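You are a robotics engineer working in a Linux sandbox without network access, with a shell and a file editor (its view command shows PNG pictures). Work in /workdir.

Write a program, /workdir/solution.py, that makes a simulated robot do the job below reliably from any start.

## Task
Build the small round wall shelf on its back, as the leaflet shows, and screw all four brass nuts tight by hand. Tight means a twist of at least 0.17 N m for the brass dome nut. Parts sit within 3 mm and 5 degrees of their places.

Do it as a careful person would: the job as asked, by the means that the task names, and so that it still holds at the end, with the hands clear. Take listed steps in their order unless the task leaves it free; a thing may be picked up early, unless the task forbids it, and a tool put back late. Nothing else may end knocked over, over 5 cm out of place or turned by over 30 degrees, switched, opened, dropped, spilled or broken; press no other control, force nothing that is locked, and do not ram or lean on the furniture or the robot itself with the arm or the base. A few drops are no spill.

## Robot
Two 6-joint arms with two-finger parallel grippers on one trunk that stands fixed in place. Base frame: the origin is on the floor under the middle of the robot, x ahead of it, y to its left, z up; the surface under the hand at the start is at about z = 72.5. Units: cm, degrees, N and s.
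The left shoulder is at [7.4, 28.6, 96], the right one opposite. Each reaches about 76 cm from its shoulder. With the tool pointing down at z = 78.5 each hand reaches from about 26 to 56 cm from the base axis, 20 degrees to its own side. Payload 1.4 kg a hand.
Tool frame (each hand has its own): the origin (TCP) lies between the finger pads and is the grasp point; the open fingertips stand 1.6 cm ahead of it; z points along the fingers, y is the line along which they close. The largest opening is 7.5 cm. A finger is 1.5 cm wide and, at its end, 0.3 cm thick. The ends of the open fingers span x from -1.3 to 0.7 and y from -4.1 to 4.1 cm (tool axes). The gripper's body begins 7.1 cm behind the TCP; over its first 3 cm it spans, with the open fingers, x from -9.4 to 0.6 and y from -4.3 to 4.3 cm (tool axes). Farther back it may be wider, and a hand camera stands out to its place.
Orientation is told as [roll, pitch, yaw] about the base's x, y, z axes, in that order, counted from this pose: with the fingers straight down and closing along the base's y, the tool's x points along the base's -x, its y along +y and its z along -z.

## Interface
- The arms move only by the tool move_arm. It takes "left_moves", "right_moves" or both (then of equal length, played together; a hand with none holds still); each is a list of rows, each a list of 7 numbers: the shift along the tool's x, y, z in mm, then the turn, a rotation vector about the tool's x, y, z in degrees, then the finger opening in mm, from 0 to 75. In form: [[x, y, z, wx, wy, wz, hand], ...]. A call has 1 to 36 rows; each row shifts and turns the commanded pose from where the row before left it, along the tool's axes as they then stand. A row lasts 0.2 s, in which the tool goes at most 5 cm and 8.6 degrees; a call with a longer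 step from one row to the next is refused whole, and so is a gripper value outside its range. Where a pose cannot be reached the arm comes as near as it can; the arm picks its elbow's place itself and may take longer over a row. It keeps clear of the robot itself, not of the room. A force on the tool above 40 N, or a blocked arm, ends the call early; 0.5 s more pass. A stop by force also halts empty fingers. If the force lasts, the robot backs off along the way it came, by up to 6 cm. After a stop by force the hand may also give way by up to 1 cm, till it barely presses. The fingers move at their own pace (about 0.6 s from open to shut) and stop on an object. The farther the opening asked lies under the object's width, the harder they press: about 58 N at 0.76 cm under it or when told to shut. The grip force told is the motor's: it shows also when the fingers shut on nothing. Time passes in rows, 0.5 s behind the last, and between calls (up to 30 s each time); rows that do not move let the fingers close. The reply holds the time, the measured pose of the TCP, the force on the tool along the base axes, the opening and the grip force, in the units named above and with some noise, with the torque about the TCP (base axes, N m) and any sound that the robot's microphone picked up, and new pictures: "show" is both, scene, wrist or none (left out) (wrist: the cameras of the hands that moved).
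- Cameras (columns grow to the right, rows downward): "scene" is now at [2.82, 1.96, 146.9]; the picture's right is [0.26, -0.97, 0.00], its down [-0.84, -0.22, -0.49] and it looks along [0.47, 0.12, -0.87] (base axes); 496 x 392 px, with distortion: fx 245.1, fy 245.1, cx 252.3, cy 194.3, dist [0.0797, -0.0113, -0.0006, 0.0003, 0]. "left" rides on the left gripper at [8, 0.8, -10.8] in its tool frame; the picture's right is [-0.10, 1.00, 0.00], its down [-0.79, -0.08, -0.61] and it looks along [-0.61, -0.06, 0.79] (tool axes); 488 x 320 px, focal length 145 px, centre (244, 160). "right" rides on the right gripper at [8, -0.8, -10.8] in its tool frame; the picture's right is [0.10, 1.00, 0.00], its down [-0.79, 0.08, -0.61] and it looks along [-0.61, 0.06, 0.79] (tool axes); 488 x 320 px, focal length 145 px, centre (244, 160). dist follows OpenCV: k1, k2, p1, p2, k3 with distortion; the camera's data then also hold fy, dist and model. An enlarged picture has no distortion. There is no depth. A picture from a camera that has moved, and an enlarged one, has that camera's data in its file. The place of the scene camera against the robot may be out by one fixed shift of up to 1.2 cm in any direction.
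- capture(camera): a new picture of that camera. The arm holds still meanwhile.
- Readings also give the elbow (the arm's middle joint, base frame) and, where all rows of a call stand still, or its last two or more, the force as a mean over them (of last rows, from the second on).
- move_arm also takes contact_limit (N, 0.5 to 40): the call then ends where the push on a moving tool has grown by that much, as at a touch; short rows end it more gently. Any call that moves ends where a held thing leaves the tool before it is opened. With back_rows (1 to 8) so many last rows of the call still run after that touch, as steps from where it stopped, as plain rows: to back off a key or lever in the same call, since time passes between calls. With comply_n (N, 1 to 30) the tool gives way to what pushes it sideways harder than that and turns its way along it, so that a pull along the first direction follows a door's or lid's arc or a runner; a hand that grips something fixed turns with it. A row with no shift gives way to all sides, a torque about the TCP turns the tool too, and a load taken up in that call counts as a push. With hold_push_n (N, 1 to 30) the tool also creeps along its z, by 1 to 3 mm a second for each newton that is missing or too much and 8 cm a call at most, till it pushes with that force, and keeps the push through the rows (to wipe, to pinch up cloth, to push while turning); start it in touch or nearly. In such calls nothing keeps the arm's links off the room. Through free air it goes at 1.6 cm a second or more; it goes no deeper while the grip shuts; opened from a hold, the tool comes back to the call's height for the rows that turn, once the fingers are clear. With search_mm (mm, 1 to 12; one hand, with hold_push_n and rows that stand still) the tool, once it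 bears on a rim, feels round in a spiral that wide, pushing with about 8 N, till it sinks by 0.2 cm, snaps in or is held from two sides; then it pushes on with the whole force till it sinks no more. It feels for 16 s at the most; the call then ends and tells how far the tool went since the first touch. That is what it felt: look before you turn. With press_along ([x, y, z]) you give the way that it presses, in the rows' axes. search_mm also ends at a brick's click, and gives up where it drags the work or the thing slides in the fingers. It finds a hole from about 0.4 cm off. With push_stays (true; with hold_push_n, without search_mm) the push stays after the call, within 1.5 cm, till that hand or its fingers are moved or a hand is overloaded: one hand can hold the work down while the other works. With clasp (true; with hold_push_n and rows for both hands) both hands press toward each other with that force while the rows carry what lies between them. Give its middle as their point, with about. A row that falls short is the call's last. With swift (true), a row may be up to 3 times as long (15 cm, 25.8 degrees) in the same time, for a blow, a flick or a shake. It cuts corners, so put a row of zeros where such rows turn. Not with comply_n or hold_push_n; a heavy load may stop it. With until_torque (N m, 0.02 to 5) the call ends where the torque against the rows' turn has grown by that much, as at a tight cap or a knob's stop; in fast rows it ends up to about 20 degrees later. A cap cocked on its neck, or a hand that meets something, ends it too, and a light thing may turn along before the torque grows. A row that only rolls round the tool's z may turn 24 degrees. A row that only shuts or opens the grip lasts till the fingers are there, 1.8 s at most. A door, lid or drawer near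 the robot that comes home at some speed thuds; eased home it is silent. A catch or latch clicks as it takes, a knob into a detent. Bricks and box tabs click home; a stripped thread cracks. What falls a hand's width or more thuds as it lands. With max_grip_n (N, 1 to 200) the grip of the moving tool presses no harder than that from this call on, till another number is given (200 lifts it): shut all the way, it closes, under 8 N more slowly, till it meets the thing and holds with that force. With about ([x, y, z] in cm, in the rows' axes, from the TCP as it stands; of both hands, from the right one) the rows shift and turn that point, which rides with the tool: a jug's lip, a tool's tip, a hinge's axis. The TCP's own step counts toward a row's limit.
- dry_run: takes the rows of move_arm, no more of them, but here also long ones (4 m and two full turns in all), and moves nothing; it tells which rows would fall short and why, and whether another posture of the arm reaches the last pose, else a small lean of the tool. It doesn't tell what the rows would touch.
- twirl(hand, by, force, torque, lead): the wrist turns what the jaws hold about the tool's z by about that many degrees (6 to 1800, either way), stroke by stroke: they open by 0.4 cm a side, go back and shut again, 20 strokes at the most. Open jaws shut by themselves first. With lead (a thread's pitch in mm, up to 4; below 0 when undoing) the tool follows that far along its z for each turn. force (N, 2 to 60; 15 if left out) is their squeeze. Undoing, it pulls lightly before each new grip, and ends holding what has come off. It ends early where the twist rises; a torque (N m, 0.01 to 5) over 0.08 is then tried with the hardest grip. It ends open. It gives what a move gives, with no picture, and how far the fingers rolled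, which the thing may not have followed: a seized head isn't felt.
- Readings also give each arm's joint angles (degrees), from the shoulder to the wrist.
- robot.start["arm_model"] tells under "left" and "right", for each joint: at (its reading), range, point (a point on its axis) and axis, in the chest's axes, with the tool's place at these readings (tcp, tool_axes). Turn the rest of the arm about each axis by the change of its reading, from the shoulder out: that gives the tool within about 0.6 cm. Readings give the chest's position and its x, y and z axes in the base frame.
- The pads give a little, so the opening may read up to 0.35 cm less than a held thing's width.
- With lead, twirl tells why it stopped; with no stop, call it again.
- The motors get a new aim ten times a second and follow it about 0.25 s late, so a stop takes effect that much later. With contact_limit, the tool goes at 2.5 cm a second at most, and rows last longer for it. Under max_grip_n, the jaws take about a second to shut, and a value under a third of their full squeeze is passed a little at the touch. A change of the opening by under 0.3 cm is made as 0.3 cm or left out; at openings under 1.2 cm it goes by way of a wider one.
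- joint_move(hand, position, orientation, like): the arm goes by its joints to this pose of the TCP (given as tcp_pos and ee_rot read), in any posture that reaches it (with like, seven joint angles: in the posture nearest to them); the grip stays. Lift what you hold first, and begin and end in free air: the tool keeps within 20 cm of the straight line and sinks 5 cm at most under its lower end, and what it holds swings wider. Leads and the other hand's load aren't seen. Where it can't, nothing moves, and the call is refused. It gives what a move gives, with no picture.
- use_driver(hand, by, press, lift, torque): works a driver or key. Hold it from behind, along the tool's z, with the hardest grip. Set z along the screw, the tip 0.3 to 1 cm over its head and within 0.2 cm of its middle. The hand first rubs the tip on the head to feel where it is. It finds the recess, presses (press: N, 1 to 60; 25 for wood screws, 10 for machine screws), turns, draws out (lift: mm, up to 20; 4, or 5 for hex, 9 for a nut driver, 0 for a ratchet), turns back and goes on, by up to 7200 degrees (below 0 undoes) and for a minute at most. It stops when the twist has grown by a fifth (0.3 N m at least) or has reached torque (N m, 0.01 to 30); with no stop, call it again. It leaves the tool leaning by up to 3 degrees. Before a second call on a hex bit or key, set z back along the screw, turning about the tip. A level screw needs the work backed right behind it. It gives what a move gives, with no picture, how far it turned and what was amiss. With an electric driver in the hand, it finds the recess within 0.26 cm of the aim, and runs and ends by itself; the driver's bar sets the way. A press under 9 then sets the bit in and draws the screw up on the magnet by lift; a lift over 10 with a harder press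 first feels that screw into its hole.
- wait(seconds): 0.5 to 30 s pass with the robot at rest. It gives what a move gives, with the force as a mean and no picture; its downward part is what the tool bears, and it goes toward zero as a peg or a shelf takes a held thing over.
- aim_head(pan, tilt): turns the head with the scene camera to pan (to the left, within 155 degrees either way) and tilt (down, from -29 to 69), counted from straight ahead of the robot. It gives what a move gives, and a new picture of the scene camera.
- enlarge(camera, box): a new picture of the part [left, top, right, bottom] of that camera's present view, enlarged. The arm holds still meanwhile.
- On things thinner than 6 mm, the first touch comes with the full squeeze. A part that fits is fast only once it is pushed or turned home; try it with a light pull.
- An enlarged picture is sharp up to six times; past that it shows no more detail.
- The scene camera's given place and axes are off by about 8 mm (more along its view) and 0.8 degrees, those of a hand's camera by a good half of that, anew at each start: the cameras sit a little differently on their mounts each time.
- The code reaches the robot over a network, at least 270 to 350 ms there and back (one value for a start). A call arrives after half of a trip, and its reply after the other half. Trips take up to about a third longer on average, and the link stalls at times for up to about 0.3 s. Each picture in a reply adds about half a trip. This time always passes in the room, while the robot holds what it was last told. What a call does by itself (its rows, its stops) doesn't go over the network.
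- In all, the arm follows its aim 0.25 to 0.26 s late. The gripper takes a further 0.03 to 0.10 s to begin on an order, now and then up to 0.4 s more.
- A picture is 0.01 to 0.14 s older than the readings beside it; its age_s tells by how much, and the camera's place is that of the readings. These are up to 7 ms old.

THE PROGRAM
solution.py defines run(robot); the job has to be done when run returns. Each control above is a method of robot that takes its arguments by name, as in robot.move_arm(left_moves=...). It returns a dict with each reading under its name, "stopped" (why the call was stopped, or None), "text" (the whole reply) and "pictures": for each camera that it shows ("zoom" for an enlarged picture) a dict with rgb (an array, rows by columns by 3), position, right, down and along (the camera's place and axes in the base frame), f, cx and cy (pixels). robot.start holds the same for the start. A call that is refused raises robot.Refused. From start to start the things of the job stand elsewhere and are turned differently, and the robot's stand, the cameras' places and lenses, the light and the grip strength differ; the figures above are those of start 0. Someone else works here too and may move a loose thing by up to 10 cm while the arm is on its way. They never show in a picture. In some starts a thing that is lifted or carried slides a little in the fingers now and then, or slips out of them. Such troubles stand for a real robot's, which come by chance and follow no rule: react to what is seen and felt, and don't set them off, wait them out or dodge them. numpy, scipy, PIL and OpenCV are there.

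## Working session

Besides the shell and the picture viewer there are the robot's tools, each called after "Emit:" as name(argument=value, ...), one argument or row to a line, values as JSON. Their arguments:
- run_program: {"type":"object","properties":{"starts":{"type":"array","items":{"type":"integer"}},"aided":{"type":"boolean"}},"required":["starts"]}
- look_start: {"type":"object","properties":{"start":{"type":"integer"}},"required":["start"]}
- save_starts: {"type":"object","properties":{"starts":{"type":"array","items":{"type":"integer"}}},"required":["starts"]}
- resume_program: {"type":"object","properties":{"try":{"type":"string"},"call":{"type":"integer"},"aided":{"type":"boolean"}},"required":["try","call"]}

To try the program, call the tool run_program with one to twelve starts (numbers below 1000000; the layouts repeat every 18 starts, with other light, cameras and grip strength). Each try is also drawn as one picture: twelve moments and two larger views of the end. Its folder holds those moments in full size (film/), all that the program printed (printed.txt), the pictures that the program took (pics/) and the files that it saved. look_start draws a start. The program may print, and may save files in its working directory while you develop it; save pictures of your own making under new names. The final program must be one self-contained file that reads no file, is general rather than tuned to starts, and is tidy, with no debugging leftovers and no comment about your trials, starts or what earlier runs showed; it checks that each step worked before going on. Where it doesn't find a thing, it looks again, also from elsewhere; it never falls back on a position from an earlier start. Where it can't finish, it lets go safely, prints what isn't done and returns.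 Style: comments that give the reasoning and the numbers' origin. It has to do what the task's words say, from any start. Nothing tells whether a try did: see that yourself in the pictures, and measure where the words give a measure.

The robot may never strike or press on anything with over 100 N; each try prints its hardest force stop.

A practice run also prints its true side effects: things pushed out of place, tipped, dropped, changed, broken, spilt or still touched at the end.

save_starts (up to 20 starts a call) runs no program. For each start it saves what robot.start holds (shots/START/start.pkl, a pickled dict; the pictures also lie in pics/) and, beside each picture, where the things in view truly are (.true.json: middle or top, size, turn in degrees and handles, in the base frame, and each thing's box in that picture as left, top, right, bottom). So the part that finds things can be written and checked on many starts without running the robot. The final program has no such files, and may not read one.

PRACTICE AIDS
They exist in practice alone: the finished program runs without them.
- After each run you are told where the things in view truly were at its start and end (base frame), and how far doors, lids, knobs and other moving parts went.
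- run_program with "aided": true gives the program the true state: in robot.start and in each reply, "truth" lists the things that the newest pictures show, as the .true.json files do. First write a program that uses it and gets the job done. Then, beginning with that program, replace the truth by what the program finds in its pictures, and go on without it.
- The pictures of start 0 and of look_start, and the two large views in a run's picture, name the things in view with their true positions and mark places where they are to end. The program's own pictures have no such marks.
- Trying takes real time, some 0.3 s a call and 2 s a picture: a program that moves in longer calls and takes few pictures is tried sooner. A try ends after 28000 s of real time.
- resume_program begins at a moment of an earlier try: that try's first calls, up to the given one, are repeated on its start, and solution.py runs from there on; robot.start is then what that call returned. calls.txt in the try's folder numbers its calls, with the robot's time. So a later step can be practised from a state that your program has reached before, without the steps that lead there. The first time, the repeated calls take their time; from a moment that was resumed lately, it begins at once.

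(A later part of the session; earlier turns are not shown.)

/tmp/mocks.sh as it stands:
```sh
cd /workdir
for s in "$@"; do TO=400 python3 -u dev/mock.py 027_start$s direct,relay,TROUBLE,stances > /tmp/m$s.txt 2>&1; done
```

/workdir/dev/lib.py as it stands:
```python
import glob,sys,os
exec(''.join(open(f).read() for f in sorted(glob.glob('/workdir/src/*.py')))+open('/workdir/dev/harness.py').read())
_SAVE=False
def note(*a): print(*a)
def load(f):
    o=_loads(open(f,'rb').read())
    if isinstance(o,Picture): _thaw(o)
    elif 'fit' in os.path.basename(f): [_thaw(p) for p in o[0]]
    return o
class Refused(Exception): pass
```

```bash
cd /workdir; ls; ls dev src; wc -l src/*.py; cat dev/mocks.sh; cat dev/mock.py
```

```text
dev
pics
runs
shots
solution.py
src
start0
dev:
arm0.py
base.py
bias.py
build.py
cal.pkl
cal.py
cal2.py
cal3.py
calls.py
col.py
ed.py
fing.py
fits.py
g.pkl
geo.py
geo2.py
geo3.py
geo4.py
harness.py
kin.py
lib.py
m.png
m2.png
mock.py
mocks.sh
mont.py
n.sh
nutstarts.py
p1.py
pm.py
reach.py
refit.py
s1.py
s2.py
src_031
sub.py
t1.py
t_56.py
t_70.py
t_gauge.py
t_plan.py
t_rod.py
t_spots.py
tight.py
vis0.py
x2.py

src:
10_geometry.py
20_vision.py
30_arm.py
40_cell.py
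45_small.py
50_job.py
60_nuts.py
70_run.py
   337 src/10_geometry.py
   366 src/20_vision.py
   386 src/30_arm.py
   306 src/40_cell.py
   293 src/45_small.py
   426 src/50_job.py
   143 src/60_nuts.py
   151 src/70_run.py
  2408 total
cd /workdir; export OMP_NUM_THREADS=1 OPENBLAS_NUM_THREADS=1
for s in "$@"; do TO=400 python3 -u dev/mock.py $s direct,relay,TROUBLE,stances > /tmp/mk/$s.txt 2>&1; done
"""mock.py RUNDIR : the whole job with ideal joints and no pictures"""
exec(open('/workdir/dev/lib.py').read())
import json,time,faulthandler; faulthandler.dump_traceback_later(int(os.environ.get("TO",400)),exit=True)
import pickle
lay=int(sys.argv[1])%18; seed=int(sys.argv[1])//18
class R:
    class Refused(Exception): pass
    start=pickle.load(open('/workdir/shots/%d/start.pkl'%lay,'rb'))
j=Job(R()); TH={}
for f in glob.glob('/workdir/shots/%d/pics/*.true.json'%lay):
    for x in json.load(open(f))['things']: TH[x['name']]=x
xc,yc=TH['back hoop']['centre'][:2]
j.hoop=j.add(hoop_shape(False),pose([xc,yc,BOARD_Z]),sliding(.1,.1))
j.rods={rod: j.add(rod_shape(rod),np.eye(4),parent=j.hoop) for rod in RODS}
j.front=j.add(hoop_shape(True),pose([xc,yc+34,BOARD_Z+FRONT_HOOP_REST]),sliding(.1,.1))
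j.board=j.add(board_shape(),pose([xc,yc+4,BOARD_Z])); j.add(blocks_shape(),np.eye(4),parent=j.board)
j.planks=[j.add(plank_shape(b),upright([xc,yc-dy,BOARD_Z],90),sliding(.1,.1)) for b,dy in ((0,27.5),(1,21))]
j.seats={p:pose([x,0,PLANK_SEAT]) for p,x in zip(j.planks,BAR_X)}; j.seats[j.front]=pose(FRONT_SEAT*Z)
for a in j.arms:
    if seed: a.error=0.8*np.random.default_rng(int(sys.argv[1])+len(a.side)).standard_normal(len(a.error))
    a.q=a.command=PARKED; a.adrift=False; a.update_tool()
V=sys.argv[2].split(',') if len(sys.argv)>2 else ['direct','relay','TROUBLE','stances','PRESS ','grip ']
def note(*a):
    if any((str(a[0])+' ').startswith(v) for v in V): print('  ',*a)
def checkpoint(j,n): print(n,'%.0fs'%(time.time()-T0))
T0=time.time()
parts={}
for f in glob.glob('/workdir/shots/%d/pics/*.true.json'%lay):
    for x in json.load(open(f))['things']:
        k='nut' if 'nut' in x['name'] else 'spacer' if 'spacer' in x['name'] else None
        if k:
            Rm=turn(Z*(180 if 20<x['tilt']<60 else x['yaw'])*DEG)@turn(Y*x['tilt']*DEG); p=SmallPart(k,pose(np.array(x['centre'])-(0.85 if k=='nut' else .5)*Rm[:,2],Rm),spread(.1,1)); parts[tuple(x['centre'])]=p
j.loose=list(parts.values())
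for k in ('nut','spacer'):
    n=0
    while sum(p.kind==k for p in j.loose)<4: j.loose.append(SmallPart(k,pose(apply(j.board.T,[-6+4*n,-42-3*(k=='nut'),0])),spread(.1,1))); n+=1
S={'w':1.0,'min':99}
def play(a,commands,**o):
    for c in commands:
        if a.guard_room(c)<S['min']: S['min']=a.guard_room(c); S['at']=(a.side,c,apply(a.chain(c)[0],a.camera.local[:3,3]))
    a.command=commands[-1]; a.q=commands[-1]-a.load_torque(a.q)/STIFFNESS-a.bias
    a.width=a.opening if a.opening>0 else (a.held_width if a.held is not None else S['w']); a.moment=np.zeros(3); a.update_tool()
    sp=S.get('sp'); a.stopped=''
    if sp and a.opening==0 and sp.height<NUT_SEAT+.02 and 'until_torque' in o: a.adrift=True; a.stopped='torque'; return False
    return True
Arm.play=play
def jump(a,q): a.q=a.command=q; a.adrift=False; a.bias=np.zeros(6); a.update_tool()
Arm.jump=jump
_g=Arm.grip
def grip(a,part,width,*r): S['w']=width; return _g(a,part,width,*r)
Arm.grip=grip

_s=Spanner.take_hold
def shut(s,y): S['sp']=s; S['w']=2.3; _s(s,y)
Spanner.take_hold=shut
Cell.photo=lambda *a,**k:None
Cell.look=lambda *a,**k:True
Cell.note_loose=lambda *a,**k:None
Cell.find_again=lambda s:None
Cell.identify=lambda s,p,g:(setattr(g,'cov',spread(.1,1)),g)[1]
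N={'n':0}
def gauge(s,arm):
    if arm.held is None:
        N['n']+=1
        s.front.parent=None; s.front.local=s.hoop.T@twisted(s.seats[s.front],np.array([0,0,.5,.02,.01,0])*max(0,1-N['n']/6))
Fitter.gauge_front=gauge
def shows(s,kind,rod,h):
    p=SmallPart(kind,pose(rod_foot(rod)+h[0]*Z),spread(.1,1)); p.parent=s.hoop; return p
Fitter.shows_at=shows
ASTRAY=1.0; ATTEMPTS=1; SLACK=999; j.done=0
if 'NORUN' not in os.environ:
  print('LEFT',j.build(),'least camera room',S['min'],S['at']); j.clear_hands()
```

```bash
cd /workdir; cat src/60_nuts.py src/70_run.py
```

```text
# ---------------------------------------------------------------- screwing the nuts on

PITCH = 0.1                         # an M6 thread
THREAD_START = ROD_TIP - 0.3        # the height at which a nut sits on its rod before it is turned
MOST_TURN = 4500                    # degrees; twice what the 6 mm of thread take
SNUG, TIGHT = 0.12, 0.34            # N m: well over a free nut's drag, and twice the 0.17 asked for
SLACK = 35                          # degrees; on a tight nut, the pads and the wrist give by half of that
HOLD_DOWN = 4                       # N on the nut: the thread takes, and the light shelf stays put
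TUG_UP, TUG_ASIDE = 0.7, 3.3        # cm and degrees of the wrist: about 2.5 and 1.5 N, less than the shelf weighs
NUT_OPENING = 4.8
SWING_LIFT = 2.6                    # a swinging hand may sag by a centimetre, and must not hook the hoop


class Spanner:
    """A hand that swings round a rod to turn its nut. It leans, so the whole arm takes part."""

    def __init__(self, cell, arm, nut, rod, height, lean, stroke):
        self.cell, self.arm, self.nut, self.rod, self.height = cell, arm, nut, rod, height
        self.first, self.last = stroke
        self.middle, self.turned, self.stand = (self.first + self.last) / 2, 0.0, self.nut_at(0)[:2, 3]
        # The hand's pose round the nut; the fingertips keep 4.5 mm above the hoop.
        self.around = small_grip(nut, (NUT_SIDE / 2 + 0.3) * Z, 0, lean)

    def yaw(self):
        return self.middle + wrapped(np.arctan2(-self.arm.tool.T[0, 1], self.arm.tool.T[1, 1]) / DEG - self.middle)

    def nut_at(self, yaw):
        return upright(apply(self.cell.hoop.T, rod_foot(self.rod) + self.height * Z), yaw)

    def hand_at(self, yaw, lift=0.0):
        return shifted(self.nut_at(yaw) @ self.around, lift * Z)

    def arc(self, hold, end, step):
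        """Postures, `step` degrees apart, that swing the hand toward a yaw with this pose against the nut."""
        path = [self.arm.q]
        for yaw in np.linspace(self.yaw(), end, int(abs(end - self.yaw()) / step) + 2)[1:]:
            q = self.arm.solve(self.nut_at(yaw) @ hold, path[-1])
            if q is None:
                break
            path.append(q)
        return path[1:] or path

    def look(self):
        """Finds the hoop and the nut's height anew; returns the gap under the nut."""
        before = self.cell.hoop.T  #D
        self.cell.note_seated(self.nut, pose(rod_foot(self.rod) + self.height * Z))
        self.nut.cov = spread([0.02, 0.02, 0.15], 0.3)
        self.cell.hoop.cov = self.cell.hoop.cov + sliding(0.04, 0.2)
        self.cell.watch(self.arm, self.nut)
        self.height = max(NUT_SEAT, (self.height + self.nut.local[2, 3]) / 2)
        note('NUT turned %.0f yaw %.0f gap %.2f' % (self.turned, self.yaw(), self.nut.local[2, 3] - NUT_SEAT), 'w %.1f' % self.arm.width, 'hand off', twist_between(self.hand_at(self.yaw()), self.arm.tool.T)[:3], 'hoop', twist_between(before, self.cell.hoop.T)[[0, 1, 5]] / [1, 1, DEG], self.cell.hoop.T[:2, 3], '%.1f' % heading(self.cell.hoop.T), nut_truth(self))  #D
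        if np.linalg.norm(self.nut_at(0)[:2, 3] - self.stand) > 2:
            raise Trouble("the shelf has moved, and the strokes no longer suit it")
        return self.nut.local[2, 3] - NUT_SEAT

    def come_over(self):
        """Comes from afar to a nut that is on its rod."""
        self.arm.opening = NUT_OPENING
        self.cell.travel(self.arm, self.arm.solve(self.hand_at(self.middle, SWING_LIFT + 0.5)))
        self.look()

    def rise(self):
        """Opens, and lifts the fingers clear of the hoop."""
        if self.arm.opening == 0:
            self.arm.let_go(NUT_OPENING)
        for _ in range(3):
            if twist_between(self.hand_at(self.yaw()), self.arm.tool.T)[2] > SWING_LIFT - 0.7:
                return
            self.arm.follow(self.arm.line(self.hand_at(self.yaw(), SWING_LIFT), 1.0))
        raise Trouble("the hand does not come up from the nut")

    def take_hold(self, yaw):
        """Swings to a yaw above the nut, comes down and shuts the fingers, but only at the right height."""
        for _ in range(3):
            self.rise()
            self.arm.follow(self.arc(shifted(self.around, SWING_LIFT * Z), yaw, 12), swift=True)
            reached = self.yaw()
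            note('SWUNG', twist_between(self.hand_at(reached, SWING_LIFT), self.arm.tool.T)[:3])  #D
            self.arm.follow(self.arm.line(self.hand_at(reached, 0.2), 0.6))
            self.look()
            if self.arm.settle(self.hand_at(reached), (0.25, 0.3, 0.2, 2, 2, 8), FINGERTIP * Z, tries=6) < 1.4:
                self.arm.set_opening(0)
                note('HOLD', twist_between(self.hand_at(self.yaw()), self.arm.tool.T)[:3], self.arm.width)  #D
                if abs(self.arm.width - 2 * NUT_RADIUS) < PAD_GIVE:
                    return
        raise Trouble("the fingers miss the nut")

    def turn_to(self, yaw, step, torque):
        """Turns the nut clockwise toward a yaw, by so many degrees a row; returns whether it withstood a torque."""
        before = self.yaw()
        hold = inverse(self.nut_at(before)) @ self.arm.tool.T     # keeping to this strains the shelf least
        self.arm.follow(self.arc(hold, yaw, step), free=False, push=HOLD_DOWN, until_torque=torque)
        self.turned += before - self.yaw()
        self.height = max(NUT_SEAT, self.height - PITCH * (before - self.yaw()) / 360)
        note('STROKE %.2f by %.0f' % (torque, before - self.yaw()), repr(self.arm.stopped)[:60], self.arm.moment, self.arm.width, twist_between(self.hand_at(self.yaw()), self.arm.tool.T)[:3])  #D
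        return "torque" in self.arm.stopped

    def start_thread(self):
        """Gives the held nut a quarter turn and tugs at it; returns whether the thread has taken.

        Pictures cannot tell a nut on the rod's rim from one in place, and let go there it would fall off.
        """
        arm, hoop = self.arm, self.cell.hoop
        arm.held = None     # till the tug shows it free, lifting it might lift the shelf
        self.turn_to(max(self.last, self.first - 90), 7, SNUG)
        before, rises = arm.q, arm.jacobian(arm.q, self.nut.centre)[2]
        tug = TUG_UP / rises[1] * SHOULDER + np.copysign(TUG_ASIDE, rises[3]) * NOD
        was = self.nut.T[:3, 3] - self.nut_at(0)[:3, 3]  #D
        arm.follow([before + share * tug for share in (0.3, 0.65, 1)], free=False)
        read = self.nut.T[:3, 3] - self.nut_at(0)[:3, 3]; stood = hoop.T  #D
        hoop.cov = hoop.cov + sliding(0.1, 0.4)
        self.cell.watch(arm, self.nut)
        note('TUG was', was, 'read', read, 'seen', self.nut.T[:3, 3] - self.nut_at(0)[:3, 3], 'asked', tug[[1, 3]], 'got', (arm.q - before)[[1, 3]], 'hoop', twist_between(stood, hoop.T)[[0, 1, 5]] / [1, 1, DEG], nut_truth(self))  #D
        # A free nut follows the tug by 1.3 cm.
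        if np.linalg.norm(self.nut.T[:3, 3] - self.nut_at(0)[:3, 3]) > 0.7:
            arm.held = self.nut
            return False
        arm.load = None
        arm.follow([before], free=False)
        return True

    def tighten(self):
        """Turns on slowly, so that the stop comes in time; returns whether the nut withstood the full twist."""
        self.take_hold(min(self.first, self.middle + 35))
        withstood = self.turn_to(max(self.last, self.middle - 35), 2.5, TIGHT)
        self.rise()
        if withstood and self.look() > 2 * SEATED:
            raise Trouble("the nut is stuck above the hoop")
        return withstood

    def screw_down(self):
        """Runs the nut down and tightens it, and leaves the hand open above it."""
        for _ in range(100):
            if self.arm.opening > 0:
                self.take_hold(self.first)
            if self.turn_to(self.last, 7, SNUG) and any(self.tighten() for _ in range(2)):
                return
            self.rise()
            if self.turned > MOST_TURN:
                break
        raise Trouble("the nut does not get tight")


# ---------------------------------------------------------------- the job

ATTEMPTS = 6    # for each step; after a failed one the hands are cleared and everything is looked for again


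class Job(Fitter):

    def __init__(self, robot):
        super().__init__(robot)
        self.mishaps = Trouble, robot.Refused, ValueError   # the last comes from a fit to a useless picture
        self.done = 0  #D
        self.tried = set()      # the rods to which a spacer has been carried
        self.nuts = {}          # the nut that has been carried to each rod
        self.unchecked = []     # the rods whose nuts are to be tried again

    def prepare(self):
        """Parks the arms, finds how their cameras sit, and finds the big parts."""
        for arm in self.arms:
            arm.follow(arm.ramp(arm.q, PARKED, 4.0))
            arm.jump(PARKED)
            if not any(self.calibrate_camera(arm) for _ in range(3)):
                raise Trouble(f"the {arm.side} camera does not show its fingers")
        for pan in HEAD_PANS:
            try:
                return self.survey(pan)
            except self.mishaps as trouble:
                print(f"the first look round: {trouble}")
        raise Trouble("the parts were not found")

    def start_nut(self, rod):
        """Fetches a nut and gets its thread to take; returns the hand on it."""
        arm, stances = self.stances_at_rod("nut", rod, NUT_SEAT)
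        lean = self.fetch_for(arm, "nut", stances)
        self.nuts[rod], attempts = arm.held, iter(range(14))
        while True:     # till the attempts run out, which raises Trouble
            spanner = Spanner(self, arm, arm.held, rod, THREAD_START, lean, stances[lean][2])
            seat = self.round_seat(arm, rod, THREAD_START, spanner.first, lean)
            self.bring_over(arm, seat)
            self.start_on_rods(arm, shifted(seat, self.rod_offset(arm, rod)), "nut", attempts)
            if spanner.start_thread():
                return spanner

    def return_to(self, rod):
        """A hand above the nut that is on a rod."""
        nut = self.nuts[rod]
        arm, stances = self.stances_at_rod("nut", rod, NUT_SEAT)
        lean = min(stances, key=lambda lean: stances[lean][0])
        spanner = Spanner(self, arm, nut, rod, max(NUT_SEAT, nut.local[2, 3]), lean, stances[lean][2])
        spanner.come_over()
        return spanner

    def fit_nut(self, rod):
        if rod in self.nuts:    # an attempt that was broken off may have left one there
            self.things = [thing for thing in self.things if thing is not self.nuts[rod]]
            self.nuts[rod] = self.shows_at("nut", rod, np.linspace(NUT_SEAT, THREAD_START, 3))
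        spanner = self.start_nut(rod) if self.nuts.get(rod) is None else self.return_to(rod)
        spanner.screw_down()
        self.note_turned(rod)

    def note_turned(self, rod):
        """Turning one nut may let the stack under the others settle, so they are to be tried again."""
        self.unchecked = [other for other in reversed(self.nuts) if other != rod]

    def check_nuts(self):
        """Goes round the nuts till each has stood the full twist since any of them last gave."""
        for _ in range(3 * len(RODS)):
            rod = self.unchecked[0]
            spanner = self.return_to(rod)
            if not spanner.tighten():
                spanner.screw_down()
            note('CHECKED', rod, spanner.turned)  #D
            self.unchecked.remove(rod)
            if spanner.turned > SLACK:
                self.note_turned(rod)
            if not self.unchecked:
                return
        raise Trouble("they keep giving")

    def steps(self):
        """The leaflet's steps. Far rods come first, as the hand leans over the near ones."""
        names = {rod: f"{('far', 'near')[rod[0]]} {'left' if rod[1] > 0 else 'right'}" for rod in RODS}
        rods = sorted(RODS, key=lambda rod: rod[1])
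        return [*((f"the check of the {arm.side} arm", self.calibrate_arm, arm) for arm in self.arms),
                ("the long plank", self.fit_plank, 0), ("the short plank", self.fit_plank, 1),
                *((f"the {names[rod]} spacer", self.fit_spacer, rod) for rod in rods),
                ("the front hoop", self.fit_front_hoop),
                *((f"the {names[rod]} nut", self.fit_nut, rod) for rod in rods),
                ("the last check of the nuts", self.check_nuts)]

    def clear_hands(self):
        """Empties the hands and parks them."""
        for arm in self.arms:
            if arm.held is not None:
                self.put_back(arm)
            if arm.opening == 0:
                arm.let_go(max(4.0, arm.width + 1.5))
            self.park(arm)

    def put_back(self, arm):
        """Sets a held part down where it was taken from; a big one that is on the rods stays there."""
        part = arm.held
        if part in self.seats and self.on_rods(part, self.seats[part]):
            return arm.let_go(4.0)
        try:
            self.travel(arm, arm.solve(shifted(arm.taken_from @ inverse(part.local), 4.5 * Z)))
            self.look(arm, [self.photo(arm, outline_points(part), 4)], [part])
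            home = arm.taken_from @ inverse(part.local)
            arm.settle(shifted(home, 4 * Z), (0.2, 0.2, 0.5, 1, 1, 1), part.local[:3, 3])
            arm.follow(arm.line(home, 0.7), free=False)
        except Dropped:
            pass
        arm.let_go(max(4.0, arm.width + 1.5))

    def attempt(self, name, action, *arguments):
        """Does a step, beginning anew where it goes wrong; returns whether it was done."""
        for attempt in range(ATTEMPTS):
            try:
                if attempt:
                    self.clear_hands()
                    self.find_again()
                action(*arguments)
                return True
            except self.mishaps as trouble:
                print(f"{name}: {trouble}")
                note('TROUBLE', name, repr(trouble), _tb.format_exc() if isinstance(trouble, ValueError) else '')  #D
        return False

    def build(self):
        """Does the steps in their order; returns the names of those left undone."""
        steps = self.steps()
        steps = steps[self.done:getattr(self, 'stop', 99)]  #D
        while steps and self.attempt(*steps[0]):
            self.done += 1; checkpoint(self, steps[0][0])  #D
            steps.pop(0)
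        return [name for name, *_ in steps]


def run(robot):
    job = Job(robot)
    try:
        job.prepare()
    except job.mishaps as trouble:
        print(f"Nothing is built: {trouble}")
        return
    checkpoint(job, 'survey')  #D
    left = job.build()
    if not job.attempt("clearing the hands", job.clear_hands):
        left.append("clearing the hands")
    print("Not done: " + ", ".join(left) if left else "The shelf is built and its four nuts are tight.")
```

```bash
cd /workdir; cat src/50_job.py
```

```text
# ---------------------------------------------------------------- putting parts on the rods

# How closely a part is lined up (three shifts, three turns), and the pushes (N) that it gets in turn to
# enter. The holes leave 0.08 cm all round; those of the front hoop are snug and take 2 to 3 N each.
FITS = {"plank": ((0.04, 0.04, 0.22, 0.8, 0.8, 0.2), (0, 2)),
        "spacer": ((0.035, 0.035, 0.22, 2, 2, 8), (0, 2)),
        "hoop": ((0.04, 0.04, 0.22, 0.6, 0.6, 0.2), (4, 8)),
        "nut": ((0.035, 0.035, 0.22, 1.5, 1.5, 8), (2, 3.5))}
SEATED = 0.15       # twice the scatter of a height taken from pictures
ENTERED = 0.13      # a nut goes 0.25 cm over a rod's tip before it is turned; on top of it, it reads 0
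ASTRAY = 0.4        # a hole further than this from its rod's middle is beside the rod
ROD_STEP = 0.82     # so far below its tip a rod gets thicker, and parts may catch there
COCKED = 0.9        # one hole so much deeper than another is 2.5 degrees; at 4.5 a plank wedges


class Fitter(Picker):
    """Threads held parts on to the rods."""

    def pictures_of(self, arm, part, wide=True):
        """Pictures of a part on the hoop from the hand and from the head; of a small one, close-ups."""
        points = outline_points(part, self.hoop)
        if not isinstance(part, SmallPart):
            return [self.photo(arm, points, 1), self.photo(None, points, 1)]
        pictures = [self.photo(arm, [part.centre - Z], 4.5), self.photo(None, [part.centre], 1)]
        return pictures + [self.photo(arm, points, 1)] if wide else pictures

    def watch(self, arm, part, coarse=True):
        """Finds where a part at the hand is against the hoop; returns the pictures that showed it."""
        part.cov = part.cov + spread([0.03, 0.01, 0.03], [0.1, 0.2, 0.1])
        self.hoop.cov = self.hoop.cov + sliding(0.02, 0.05)
        pictures = self.pictures_of(arm, part, coarse)
        if self.look(arm, pictures, [part, self.hoop], coarse):
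            return pictures
        if coarse:
            raise Trouble("the part or the back hoop is not where it was")
        return self.watch(arm, part)

    def rod_offset(self, arm, rod):
        """How far a rod's tip stands from the middle of its hole in the front hoop, by which the hand is placed."""
        tip = self.rods[rod]
        tip.local, tip.cov = np.eye(4), spread([0.06, 0.06, 1e-3], 1e-3)
        fit(self.watch(arm, arm.held, False), [tip], [tip], self.things + [arm.held], coarse=False)
        note('ROD', tip.local[:3, 3])  #D
        return tip.local[:3, 3]

    def gauge_front(self, arm):
        """Finds how the front hoop lies on the rods.

        Under a push it rolls in the fingers, and its upper edges are easily taken for its
        lower ones. So fits are begun from several depths and tilts, till one is beyond doubt.
        """
        front, holder, random = self.front, self.front.parent, np.random.default_rng(0)
        front.attach(self.hoop, spread([0.1, 0.1, 0.3], [1.5, 1.5, 0.3]))
        self.hoop.cov = self.hoop.cov + sliding(0.05, 0.2)
        pictures, free, found = self.pictures_of(arm, front), [arm.tool, front, self.hoop], []
        before = [(frame.local, frame.cov) for frame in free]
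        while len(found) < 8 and all(share < 0.88 for share, _ in found):
            if found:
                front.local = twisted(front.local, np.sqrt(np.diag(front.cov)) * random.standard_normal(6))
            found.append((fit(pictures, self.things, free, self.things)[front][0], front.local))
            for frame, (local, cov) in zip(free, before):
                frame.local, frame.cov = local, cov
        front.local, front.cov = max(found, key=lambda item: item[0])[1], spread(0.05, 0.25)
        seen = self.look(arm, pictures, [front, self.hoop])
        front.attach(holder, spread(0.04, 0.2))
        note('GAUGE', np.array([share for share, _ in found]), self.depths(front))  #D
        if not seen:
            raise Trouble("the two hoops are not where they were")

    def entry(self, part, seat, depth=0.0):
        """The hand's pose that has the held part over its seat, its underside so far below the rods' tips."""
        return self.hoop.T @ shifted(seat, (ROD_TIP - depth - seat[2, 3]) * Z) @ inverse(part.local)

    @staticmethod
    def depths(part):
        """How far each of a part's holes has come down over its rod's tip."""
        return BOARD_Z + ROD_TIP - apply(part.T, part.shape.holes)[:, 2]

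    def on_rods(self, part, seat):
        """Whether a part has its holes over the rods that lead to this seat."""
        holes, rods = (apply(T, part.shape.holes)[:, None, :2] for T in (part.T, self.hoop.T @ seat))
        return np.linalg.norm(holes - rods[:, 0], axis=2).min(1).max() < ASTRAY and self.depths(part).mean() > ENTERED

    def is_seated(self, part, seat):
        return self.on_rods(part, seat) and self.depths(part).min() > ROD_TIP - seat[2, 3] - SEATED

    def bring_over(self, arm, seat):
        def above(lift):
            q = arm.solve(self.entry(part, seat, -0.6))
            if q is None:
                raise Trouble("a rod is out of reach")
            return q - lift * SHOULDER

        part = arm.held
        self.travel(arm, above(2))
        part.cov = part.cov + spread([0.1, 0.05, 0.1], [0.5, 0.7, 0.5])
        self.watch(arm, part)
        # A rock of every joint both ways finds the middles of their dead bands under this load.
        for goal in (above(1.2) + 1.5 * np.array([1, -1, -1, -1, 1, 1]), above(1.2)):
            arm.follow(arm.ramp(arm.q, goal))

    def line_up(self, arm, seat, tolerance, depth):
        """Sets the part a little above a depth on the rods, so that the shoulder alone will take it past."""
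        def settle(tries):
            return arm.settle(self.entry(arm.held, seat, depth), tolerance, arm.held.local[:3, 3], 0.4, tries)

        looks, tries = (2, 3) if depth else (5, 7)      # on the rods there is less to choose
        for _ in range(looks):
            settle(tries)
            self.watch(arm, arm.held, False)
            if settle(0) < 1.4:
                break
        note('pre', arm.miss(self.entry(arm.held, seat, depth), arm.held.local[:3, 3], 0.4)[0] / [1, 1, 1, DEG, DEG, DEG], 'bias', arm.bias)  #D

    def lower(self, arm, seat, depth, enough, pushes, straight):
        """Lowers the part toward a depth, pushing harder each time; returns whether it got far `enough`, and level.

        It goes `straight` down, or else by the shoulder alone, which is steadier and draws it back
        a little. Once the rods hold a part from the sides, it is wiggled as it is pushed.
        """
        part = arm.held
        for push in pushes:
            wiggle = push > 0 and self.depths(part).max() > 0.45
            if straight:
                path = arm.line(self.entry(part, seat, depth), 0.7)
                self.hoop.cov = self.hoop.cov + sliding(0.05, 0.2)
            else:
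                step = (self.depths(part).mean() - depth) / arm.jacobian(arm.q, part.T[:3, 3])[2, 1] * SHOULDER
                path = [arm.q + step * share for share in (0.25, 0.5, 0.75, 1)]
            arm.follow(path, free=False, push=push, wiggle=wiggle)
            if part is self.front:
                self.gauge_front(arm)
            else:
                self.watch(arm, part, straight)
            depths = self.depths(part)
            note('SLIDE' if straight else 'DIP', 'to %.1f push %.0f' % (depth, push), depths, 'rel', twist_between(self.entry(part, seat) @ part.local, part.T)[[0, 1, 3, 4, 5]] / [1, 1, DEG, DEG, DEG], 'lack', path[-1] - arm.q)  #D
            if np.ptp(depths) > COCKED or (depths.mean() > ENTERED and not self.on_rods(part, seat)):
                return False
            if depths.min() > enough:
                return True
        return False

    def dip(self, arm, seat, kind, depth, attempt):
        """Lines the part up just above a depth and lowers it past that.

        A leaning hand's tip creeps forward as it touches, so it aims a little short. Pictures may
        be out by more than the holes' play, so each attempt aims at the next point of a spiral.
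        """
        tolerance, pushes = FITS[kind]
        back = unit(arm.tool.T[:3, 0] * [1, 1, 0])
        aim = 0.03 * back + 0.045 * np.sqrt(attempt) * turn(Z * 2.4 * max(attempt - 1, 0)) @ back
        if kind == "spacer" and depth > 0:
            aim = aim + 0.12 * back     # as far as the thread's play allows
        self.line_up(arm, shifted(seat, aim @ self.hoop.T[:3, :3]), tolerance, depth)
        self.lower(arm, seat, depth + 0.8, depth + 0.28, pushes, straight=False)

    def back_off(self, arm, seat, depth):
        """Lifts the part to just above a depth, straight up if it is beside its rod."""
        note('SNAG', depth)  #D
        if not self.on_rods(arm.held, seat):
            arm.lift(self.depths(arm.held).max() + 0.5, 0.4)
        else:
            arm.follow(arm.line(self.entry(arm.held, seat, depth - 0.45), 0.4), free=False)
        self.watch(arm, arm.held)

    def start_on_rods(self, arm, seat, kind, attempts=range(10)):
        """Gets the held part's holes over the rods' tips."""
        for attempt in attempts:
            self.dip(arm, seat, kind, 0, attempt)
            if self.on_rods(arm.held, seat):
                return
            self.back_off(arm, seat, 0)
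        raise Trouble("it does not go over the rods' tips")

    def slide_down(self, arm, seat, kind):
        """Slides the part down to a seat. Where it hangs up, it is lifted a little and lined up anew."""
        part, way = arm.held, ROD_TIP - seat[2, 3]
        for attempt in range(8):
            reached, moving = self.depths(part).min(), True
            while moving and ENTERED < reached < way - SEATED:
                # Short steps till it is well on: up to there, a hole that hangs up lets the part cock.
                depth = min(reached + (0.9 if reached < 2 else 4), way + 0.35)
                # A spacer has little play. If it is drawn back as it meets the rod's step, it creeps
                # forward off the step under the push; if it meets it from ahead, it stays caught.
                at_step = kind == "spacer" and reached < ROD_STEP + 0.2
                moving = self.lower(arm, seat, depth, min(reached + 0.25, way - SEATED),
                                    (0, 2) if at_step else (0, 2, 4), straight=not at_step)
                reached = self.depths(part).min()
            if reached > way - 0.6 and self.on_rods(part, seat):
                return      # its own weight does the rest
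            if reached > 0.45 and self.on_rods(part, seat):
                self.back_off(arm, seat, reached)
                self.dip(arm, seat, kind, reached, attempt)
            else:
                self.back_off(arm, seat, 0)
                self.start_on_rods(arm, seat, kind)
        self.back_off(arm, seat, 0)
        raise Trouble("it does not slide down")

    def put_on_hoop(self, arm, seat, kind, opening, short=0.0):
        """Threads the held part on, lets go so far `short` of its seat, and checks that it lies there."""
        part = arm.held
        self.bring_over(arm, seat)
        self.start_on_rods(arm, seat, kind)
        self.slide_down(arm, shifted(seat, short * Z), kind)
        arm.let_go(opening)
        part.parent, part.local = self.hoop, seat
        for _ in range(3):
            part.cov = spread([0.04, 0.04, 0.4], 0.3)
            self.watch(arm, part)
            note('LEFT', twist_between(seat, part.local) / [1, 1, 1, DEG, DEG, DEG])  #D
            if part.local[2, 3] < seat[2, 3] + 2 * SEATED:
                return self.note_seated(part, seat)
            arm.set_opening(0)      # a nip shakes it down
            arm.set_opening(opening)
        part.attach(None, part.cov)
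        raise Trouble("it does not sit on its seat")

    def note_seated(self, part, seat):
        part.parent, part.local = self.hoop, seat
        if part not in self.things:
            self.things.append(part)

    def shows_at(self, kind, rod, heights):
        """A small part that the head sees on a rod at about one of these heights, or None."""
        parts = [SmallPart(kind, pose(rod_foot(rod) + z * Z), spread([0.06, 0.06, 0.15], 0.5)) for z in heights]
        picture, found = self.photo(None, [apply(self.hoop.T, parts[0].centre)], 1), []
        for part in parts:
            part.parent = self.hoop
            found.append((fit([picture], [part], [part], self.things)[part][0], part))
        share, part = max(found, key=lambda item: item[0])
        note('SHOWS', kind, rod, '%.2f' % share, part.local[:3, 3])  #D
        return part if share > 0.6 else None

    # ---- the planks and the front hoop

    def choose_grip(self, arm, part, seat, options, opening):
        """The cheapest of some hand poses, in a big part's frame, that serve both where it lies and at its seat.

        Also returns how far short of the seat to let go: a hand that leans far would meet a rod.
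        """
        def surcharge(option):
            grip, short = option
            poses = [shifted(self.hoop.T @ seat @ grip, lift * Z) for lift in (short, ROD_TIP + 0.6 - seat[2, 3])]
            if (any(clearance(apply(T, rest), others) < 0.6 for T in (part.T @ grip, *poses))
                    or clearance(apply(grip, rest), part.shape.solids) < 0.7
                    or clearance(apply(part.T @ grip, tips), others + self.board.solids()) < 0.1):
                return np.inf
            return arm.strain([part.T @ grip]) + arm.strain(poses)

        others = self.near_obstacles(part)
        tips, rest = np.split(gripper_points(opening, arm.camera.local), [TIP_POINTS])
        options = [(cost + 12 * short, (grip, short)) for cost, grip in options for short in (0, 0.8, 1.6, 2.4)]
        cost, option = cheapest(options, surcharge)
        if option is None:
            raise Trouble("no grip on it is in reach")
        note('grip %.0f' % cost, option[1], option[0][:3, 3], option[0][:3, 2], arm.solve(part.T @ option[0]))  #D
        return option

    def take(self, arm, part, seat, options, opening, width, weight, middle):
        """Picks up a big part, looking again on the way down; returns how far short of its seat to let go."""
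        def see(doubt):
            part.cov, points = doubt, outline_points(part)
            if not self.look(arm, [self.photo(arm, points, 4), self.photo(None, points, 2)], [part]):
                raise Trouble("it is not where it was")

        arm.opening = opening
        for height in (9.0, 4.5):
            grip, short = self.choose_grip(arm, part, seat, options, opening - 1)
            self.travel(arm, arm.solve(shifted(part.T @ grip, height * Z)))
            see(sliding(0.05, 0.1))
        arm.settle(shifted(part.T @ grip, height * Z), (0.4, 0.4, 0.6, 2, 2, 2))
        arm.follow(arm.line(part.T @ grip))
        see(sliding(0.05, 0.1))
        arm.settle(part.T @ grip, (0.15, 0.2, 0.25, 0.7, 0.7, 0.7))
        if not arm.grip(part, width, weight, middle):
            raise Trouble("the fingers missed it")
        see(part.cov)
        arm.lift(4, 0.8)
        see(spread([0.1, 0.03, 0.1], [0.3, 1.5, 0.3]))
        note('grip is', twist_between(inverse(grip), part.local) / [1, 1, 1, DEG, DEG, DEG])  #D
        return short

    def fit_plank(self, bar):
        plank = self.planks[bar]
        arm, seat = self.nearest_arm(plank.T[:3, 3]), self.seats[plank]
        if self.is_seated(plank, shifted(seat, SEATED * Z)):
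            return self.note_seated(plank, seat)
        # A plank is the same either way round: its own y is taken to point away from the arm.
        if (plank.T[:3, 3] - arm.pivots[0]) @ plank.T[:3, 1] < 0:
            plank.local = plank.local @ upright(np.zeros(3), 180)
        options = []        # as upright, as deep and as near the middle as reach allows
        for lean in range(10, 76, 5):
            # The gripper's body has to stay above the plank's edge.
            depth = min(2.2, 7.1 * np.cos(lean * DEG) - 0.6 * np.sin(lean * DEG) - 1.4)
            options += [(lean + 3 * offset - 8 * depth, pose([0, -offset, PLANK_HIGH - depth], hand_axes(90, lean)))
                        for offset in (0, 2, 3, 4, 5, 6, 8)]
        short = self.take(arm, plank, seat, options, 4.5, PLANK_THICK, PLANK_WEIGHT[bar], PLANK_HIGH / 2 * Z)
        self.put_on_hoop(arm, seat, "plank", 4.5, short)

    def fit_front_hoop(self):
        seat = self.seats[self.front]
        if not self.on_rods(self.front, seat):
            self.start_front_hoop(seat)
        self.front.attach(self.hoop, spread(0.04, 0.2))
        for _ in range(12):
            if self.is_seated(self.front, seat):
                return self.note_seated(self.front, seat)
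            self.press_front_hoop(seat)
        raise Trouble("it does not go down")

    def start_front_hoop(self, seat):
        """Sets the front hoop on the rods and pushes it down as far as it will go level.

        Once it is on, it is never lifted: the whole shelf would come up with it.
        """
        arm, options = self.nearest_arm(self.front.T[:3, 3]), []
        # Across a bar, near its middle, with the fingertips reaching past it where there is room.
        for x, y, tip, yaw, lean in itertools.product(BAR_X, (0, -2.5, 2.5), (-0.45, 0.25), (-90, 90), range(-10, 36, 5)):
            R = hand_axes(yaw, lean)
            cost = abs(x) + 3 * abs(y) + 30 * tip + abs(lean - EASY_LEAN) / 2
            options.append((cost, pose([x, y, tip] - R @ tip_corner(lean), R)))
        self.take(arm, self.front, seat, options, 4.5, 2 * BAR_HALF, HOOP_WEIGHT, np.zeros(3))
        self.bring_over(arm, seat)
        self.start_on_rods(arm, seat, "hoop")
        for push in (5, 8, 11, 14, 17):
            depths = self.depths(self.front)
            if self.is_seated(self.front, seat) or np.ptp(depths) > COCKED:
                break
            self.lower(arm, seat, depths.mean() + 0.3, np.inf, [push], straight=True)
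        arm.let_go(4.0)
        self.gauge_front(arm)
        arm.lift(2.5)

    def press_front_hoop(self, seat):
        """Presses with shut fingertips on the bar, toward the hole that stands highest."""
        depths, way = self.depths(self.front), ROD_TIP - seat[2, 3]
        hole = depths.argmin()
        (bar, side), lag = RODS[hole], depths[hole ^ 1] - depths[hole]      # against the bar's other hole
        spot = np.array([BAR_X[bar], side * (ROD_Y[bar] - 3.2) * min(lag / 0.25, 1), HOOP_THICK])
        ways = [(cost, arm, hand_axes(yaw, lean)) for arm in self.arms
                for lean, (cost, yaw, _) in self.stances(arm, SmallPart("spacer", self.front.T @ pose(spot))).items()]
        if not ways:
            raise Trouble("a corner of it is out of reach")
        _, arm, R = min(ways, key=lambda way: way[0])
        note('PRESS', arm.side, spot, R[:, 2])  #D

        def above(gap):
            return pose(apply(self.front.T, spot) + gap * Z - R @ [0.55, 0, FINGERTIP], R)

        arm.opening = 0
        self.travel(arm, arm.solve(above(2.5)))
        self.gauge_front(arm)
        arm.follow(arm.line(above(0.7), 0.8))
        arm.settle(above(0.7), (0.15, 0.15, 0.35, 3, 3, 5), FINGERTIP * Z)
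        for push in (3, 6, 9, 12, 16, 20, 25):
            arm.follow(arm.line(above(-0.3), 0.4), free=False, push=push)
            self.gauge_front(arm)
            note('PRESSED %d' % push, self.depths(self.front), 'tip', twist_between(above(0), arm.tool.T)[:3])  #D
            # Half a centimetre ahead of the others is as far as it goes without cocking.
            if (self.depths(self.front)[hole] > min(way - SEATED / 2, depths[hole] + 0.35)
                    or np.linalg.norm(twist_between(above(0), arm.tool.T)[:2]) > BAR_HALF):
                break
        arm.lift(2.5)

    # ---- spacers and nuts

    def stances(self, arm, part):
        """For each lean that serves for a small part on its rod: a cost, the best yaw and the range of yaws round it."""
        def strain(yaw, lean):
            poses = [small_grip(part, part.centre + lift * Z, yaw, lean) for lift in (0, 3.5)]
            clear = arm.may_reach(poses[0]) and all(
                clearance(apply(T, points), obstacles) > 0.7 and clearance(apply(T, points), [PLATE]) > 2 for T in poses)
            return arm.strain(poses) if clear else np.inf

        points = gripper_points(2 * part.radius + 2 * FINGER_PLAY, arm.camera.local)[TIP_POINTS:]
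        obstacles, swings, found = self.near_obstacles(None), np.arange(-90, 91, 15), {}
        yaws = arm.bearing(part.centre)[0] + swings
        for lean in range(0, max(LEANS) + 1, 5):
            strains = np.array([strain(yaw, lean) for yaw in yaws])
            costs = strains + abs(swings) / 4 + abs(lean - 20) / 2
            low = high = best = costs.argmin()
            while low > 0 and strains[low - 1] < strains[best] + 20:
                low -= 1
            while high < len(yaws) - 1 and strains[high + 1] < strains[best] + 20:
                high += 1
            # A nut takes six turns, so short strokes are dear; they also show that the arm is cramped.
            strokes = 6 * 360 / max(yaws[high] - yaws[low], 1)
            found[lean] = costs[best] + strokes, yaws[best], (yaws[high], yaws[low])
        least = min(cost for cost, *_ in found.values())
        return {lean: stance for lean, stance in found.items() if stance[0] < least + 15}

    def stances_at_rod(self, kind, rod, height):
        """The arm for a rod and its stances there. The arm that is far from the parts may need them passed over."""
        part = SmallPart(kind, self.hoop.T @ pose(rod_foot(rod) + height * Z))
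        handy = self.nearest_arm(apply(self.board.T, PARTS_END * Y))
        stances = {arm: self.stances(arm, part) for arm in self.arms}
        options = [(cost + 12 * (arm is not handy), arm) for arm in self.arms for cost, *_ in stances[arm].values()]
        if not options:
            raise Trouble("its rod is out of reach")
        _, arm = min(options, key=lambda option: option[0])
        note('stances', arm.side, rod, {k: (round(c), round(y), round(r[0] - r[1])) for k, (c, y, r) in stances[arm].items()})  #D
        return arm, stances[arm]

    def fetch_for(self, arm, kind, stances):
        """Picks up a part at a lean that serves at its rod; returns that lean."""
        least = min(cost for cost, *_ in stances.values())
        return self.fetch(arm, kind, {lean: stance[0] - least for lean, stance in stances.items()}).lean

    def round_seat(self, arm, rod, height, yaw, lean):
        """The seat of the round part in this hand, turned to suit the hand's yaw."""
        turned = hand_axes(yaw, lean) @ arm.held.local[:3, :3]
        return upright(rod_foot(rod) + height * Z, heading(turned) - heading(self.hoop.T))

    def fit_spacer(self, rod):
        # An attempt that was broken off may have left one there.
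        spacer = self.shows_at("spacer", rod, [SPACER_SEAT]) if rod in self.tried else None
        if spacer is not None:
            return self.note_seated(spacer, pose(rod_foot(rod) + SPACER_SEAT * Z))
        arm, stances = self.stances_at_rod("spacer", rod, SPACER_SEAT)
        lean = self.fetch_for(arm, "spacer", stances)
        self.tried.add(rod)
        seat = self.round_seat(arm, rod, SPACER_SEAT, stances[lean][1], lean)
        self.put_on_hoop(arm, seat, "spacer", 2 * (SPACER_RADIUS + FINGER_PLAY))
```

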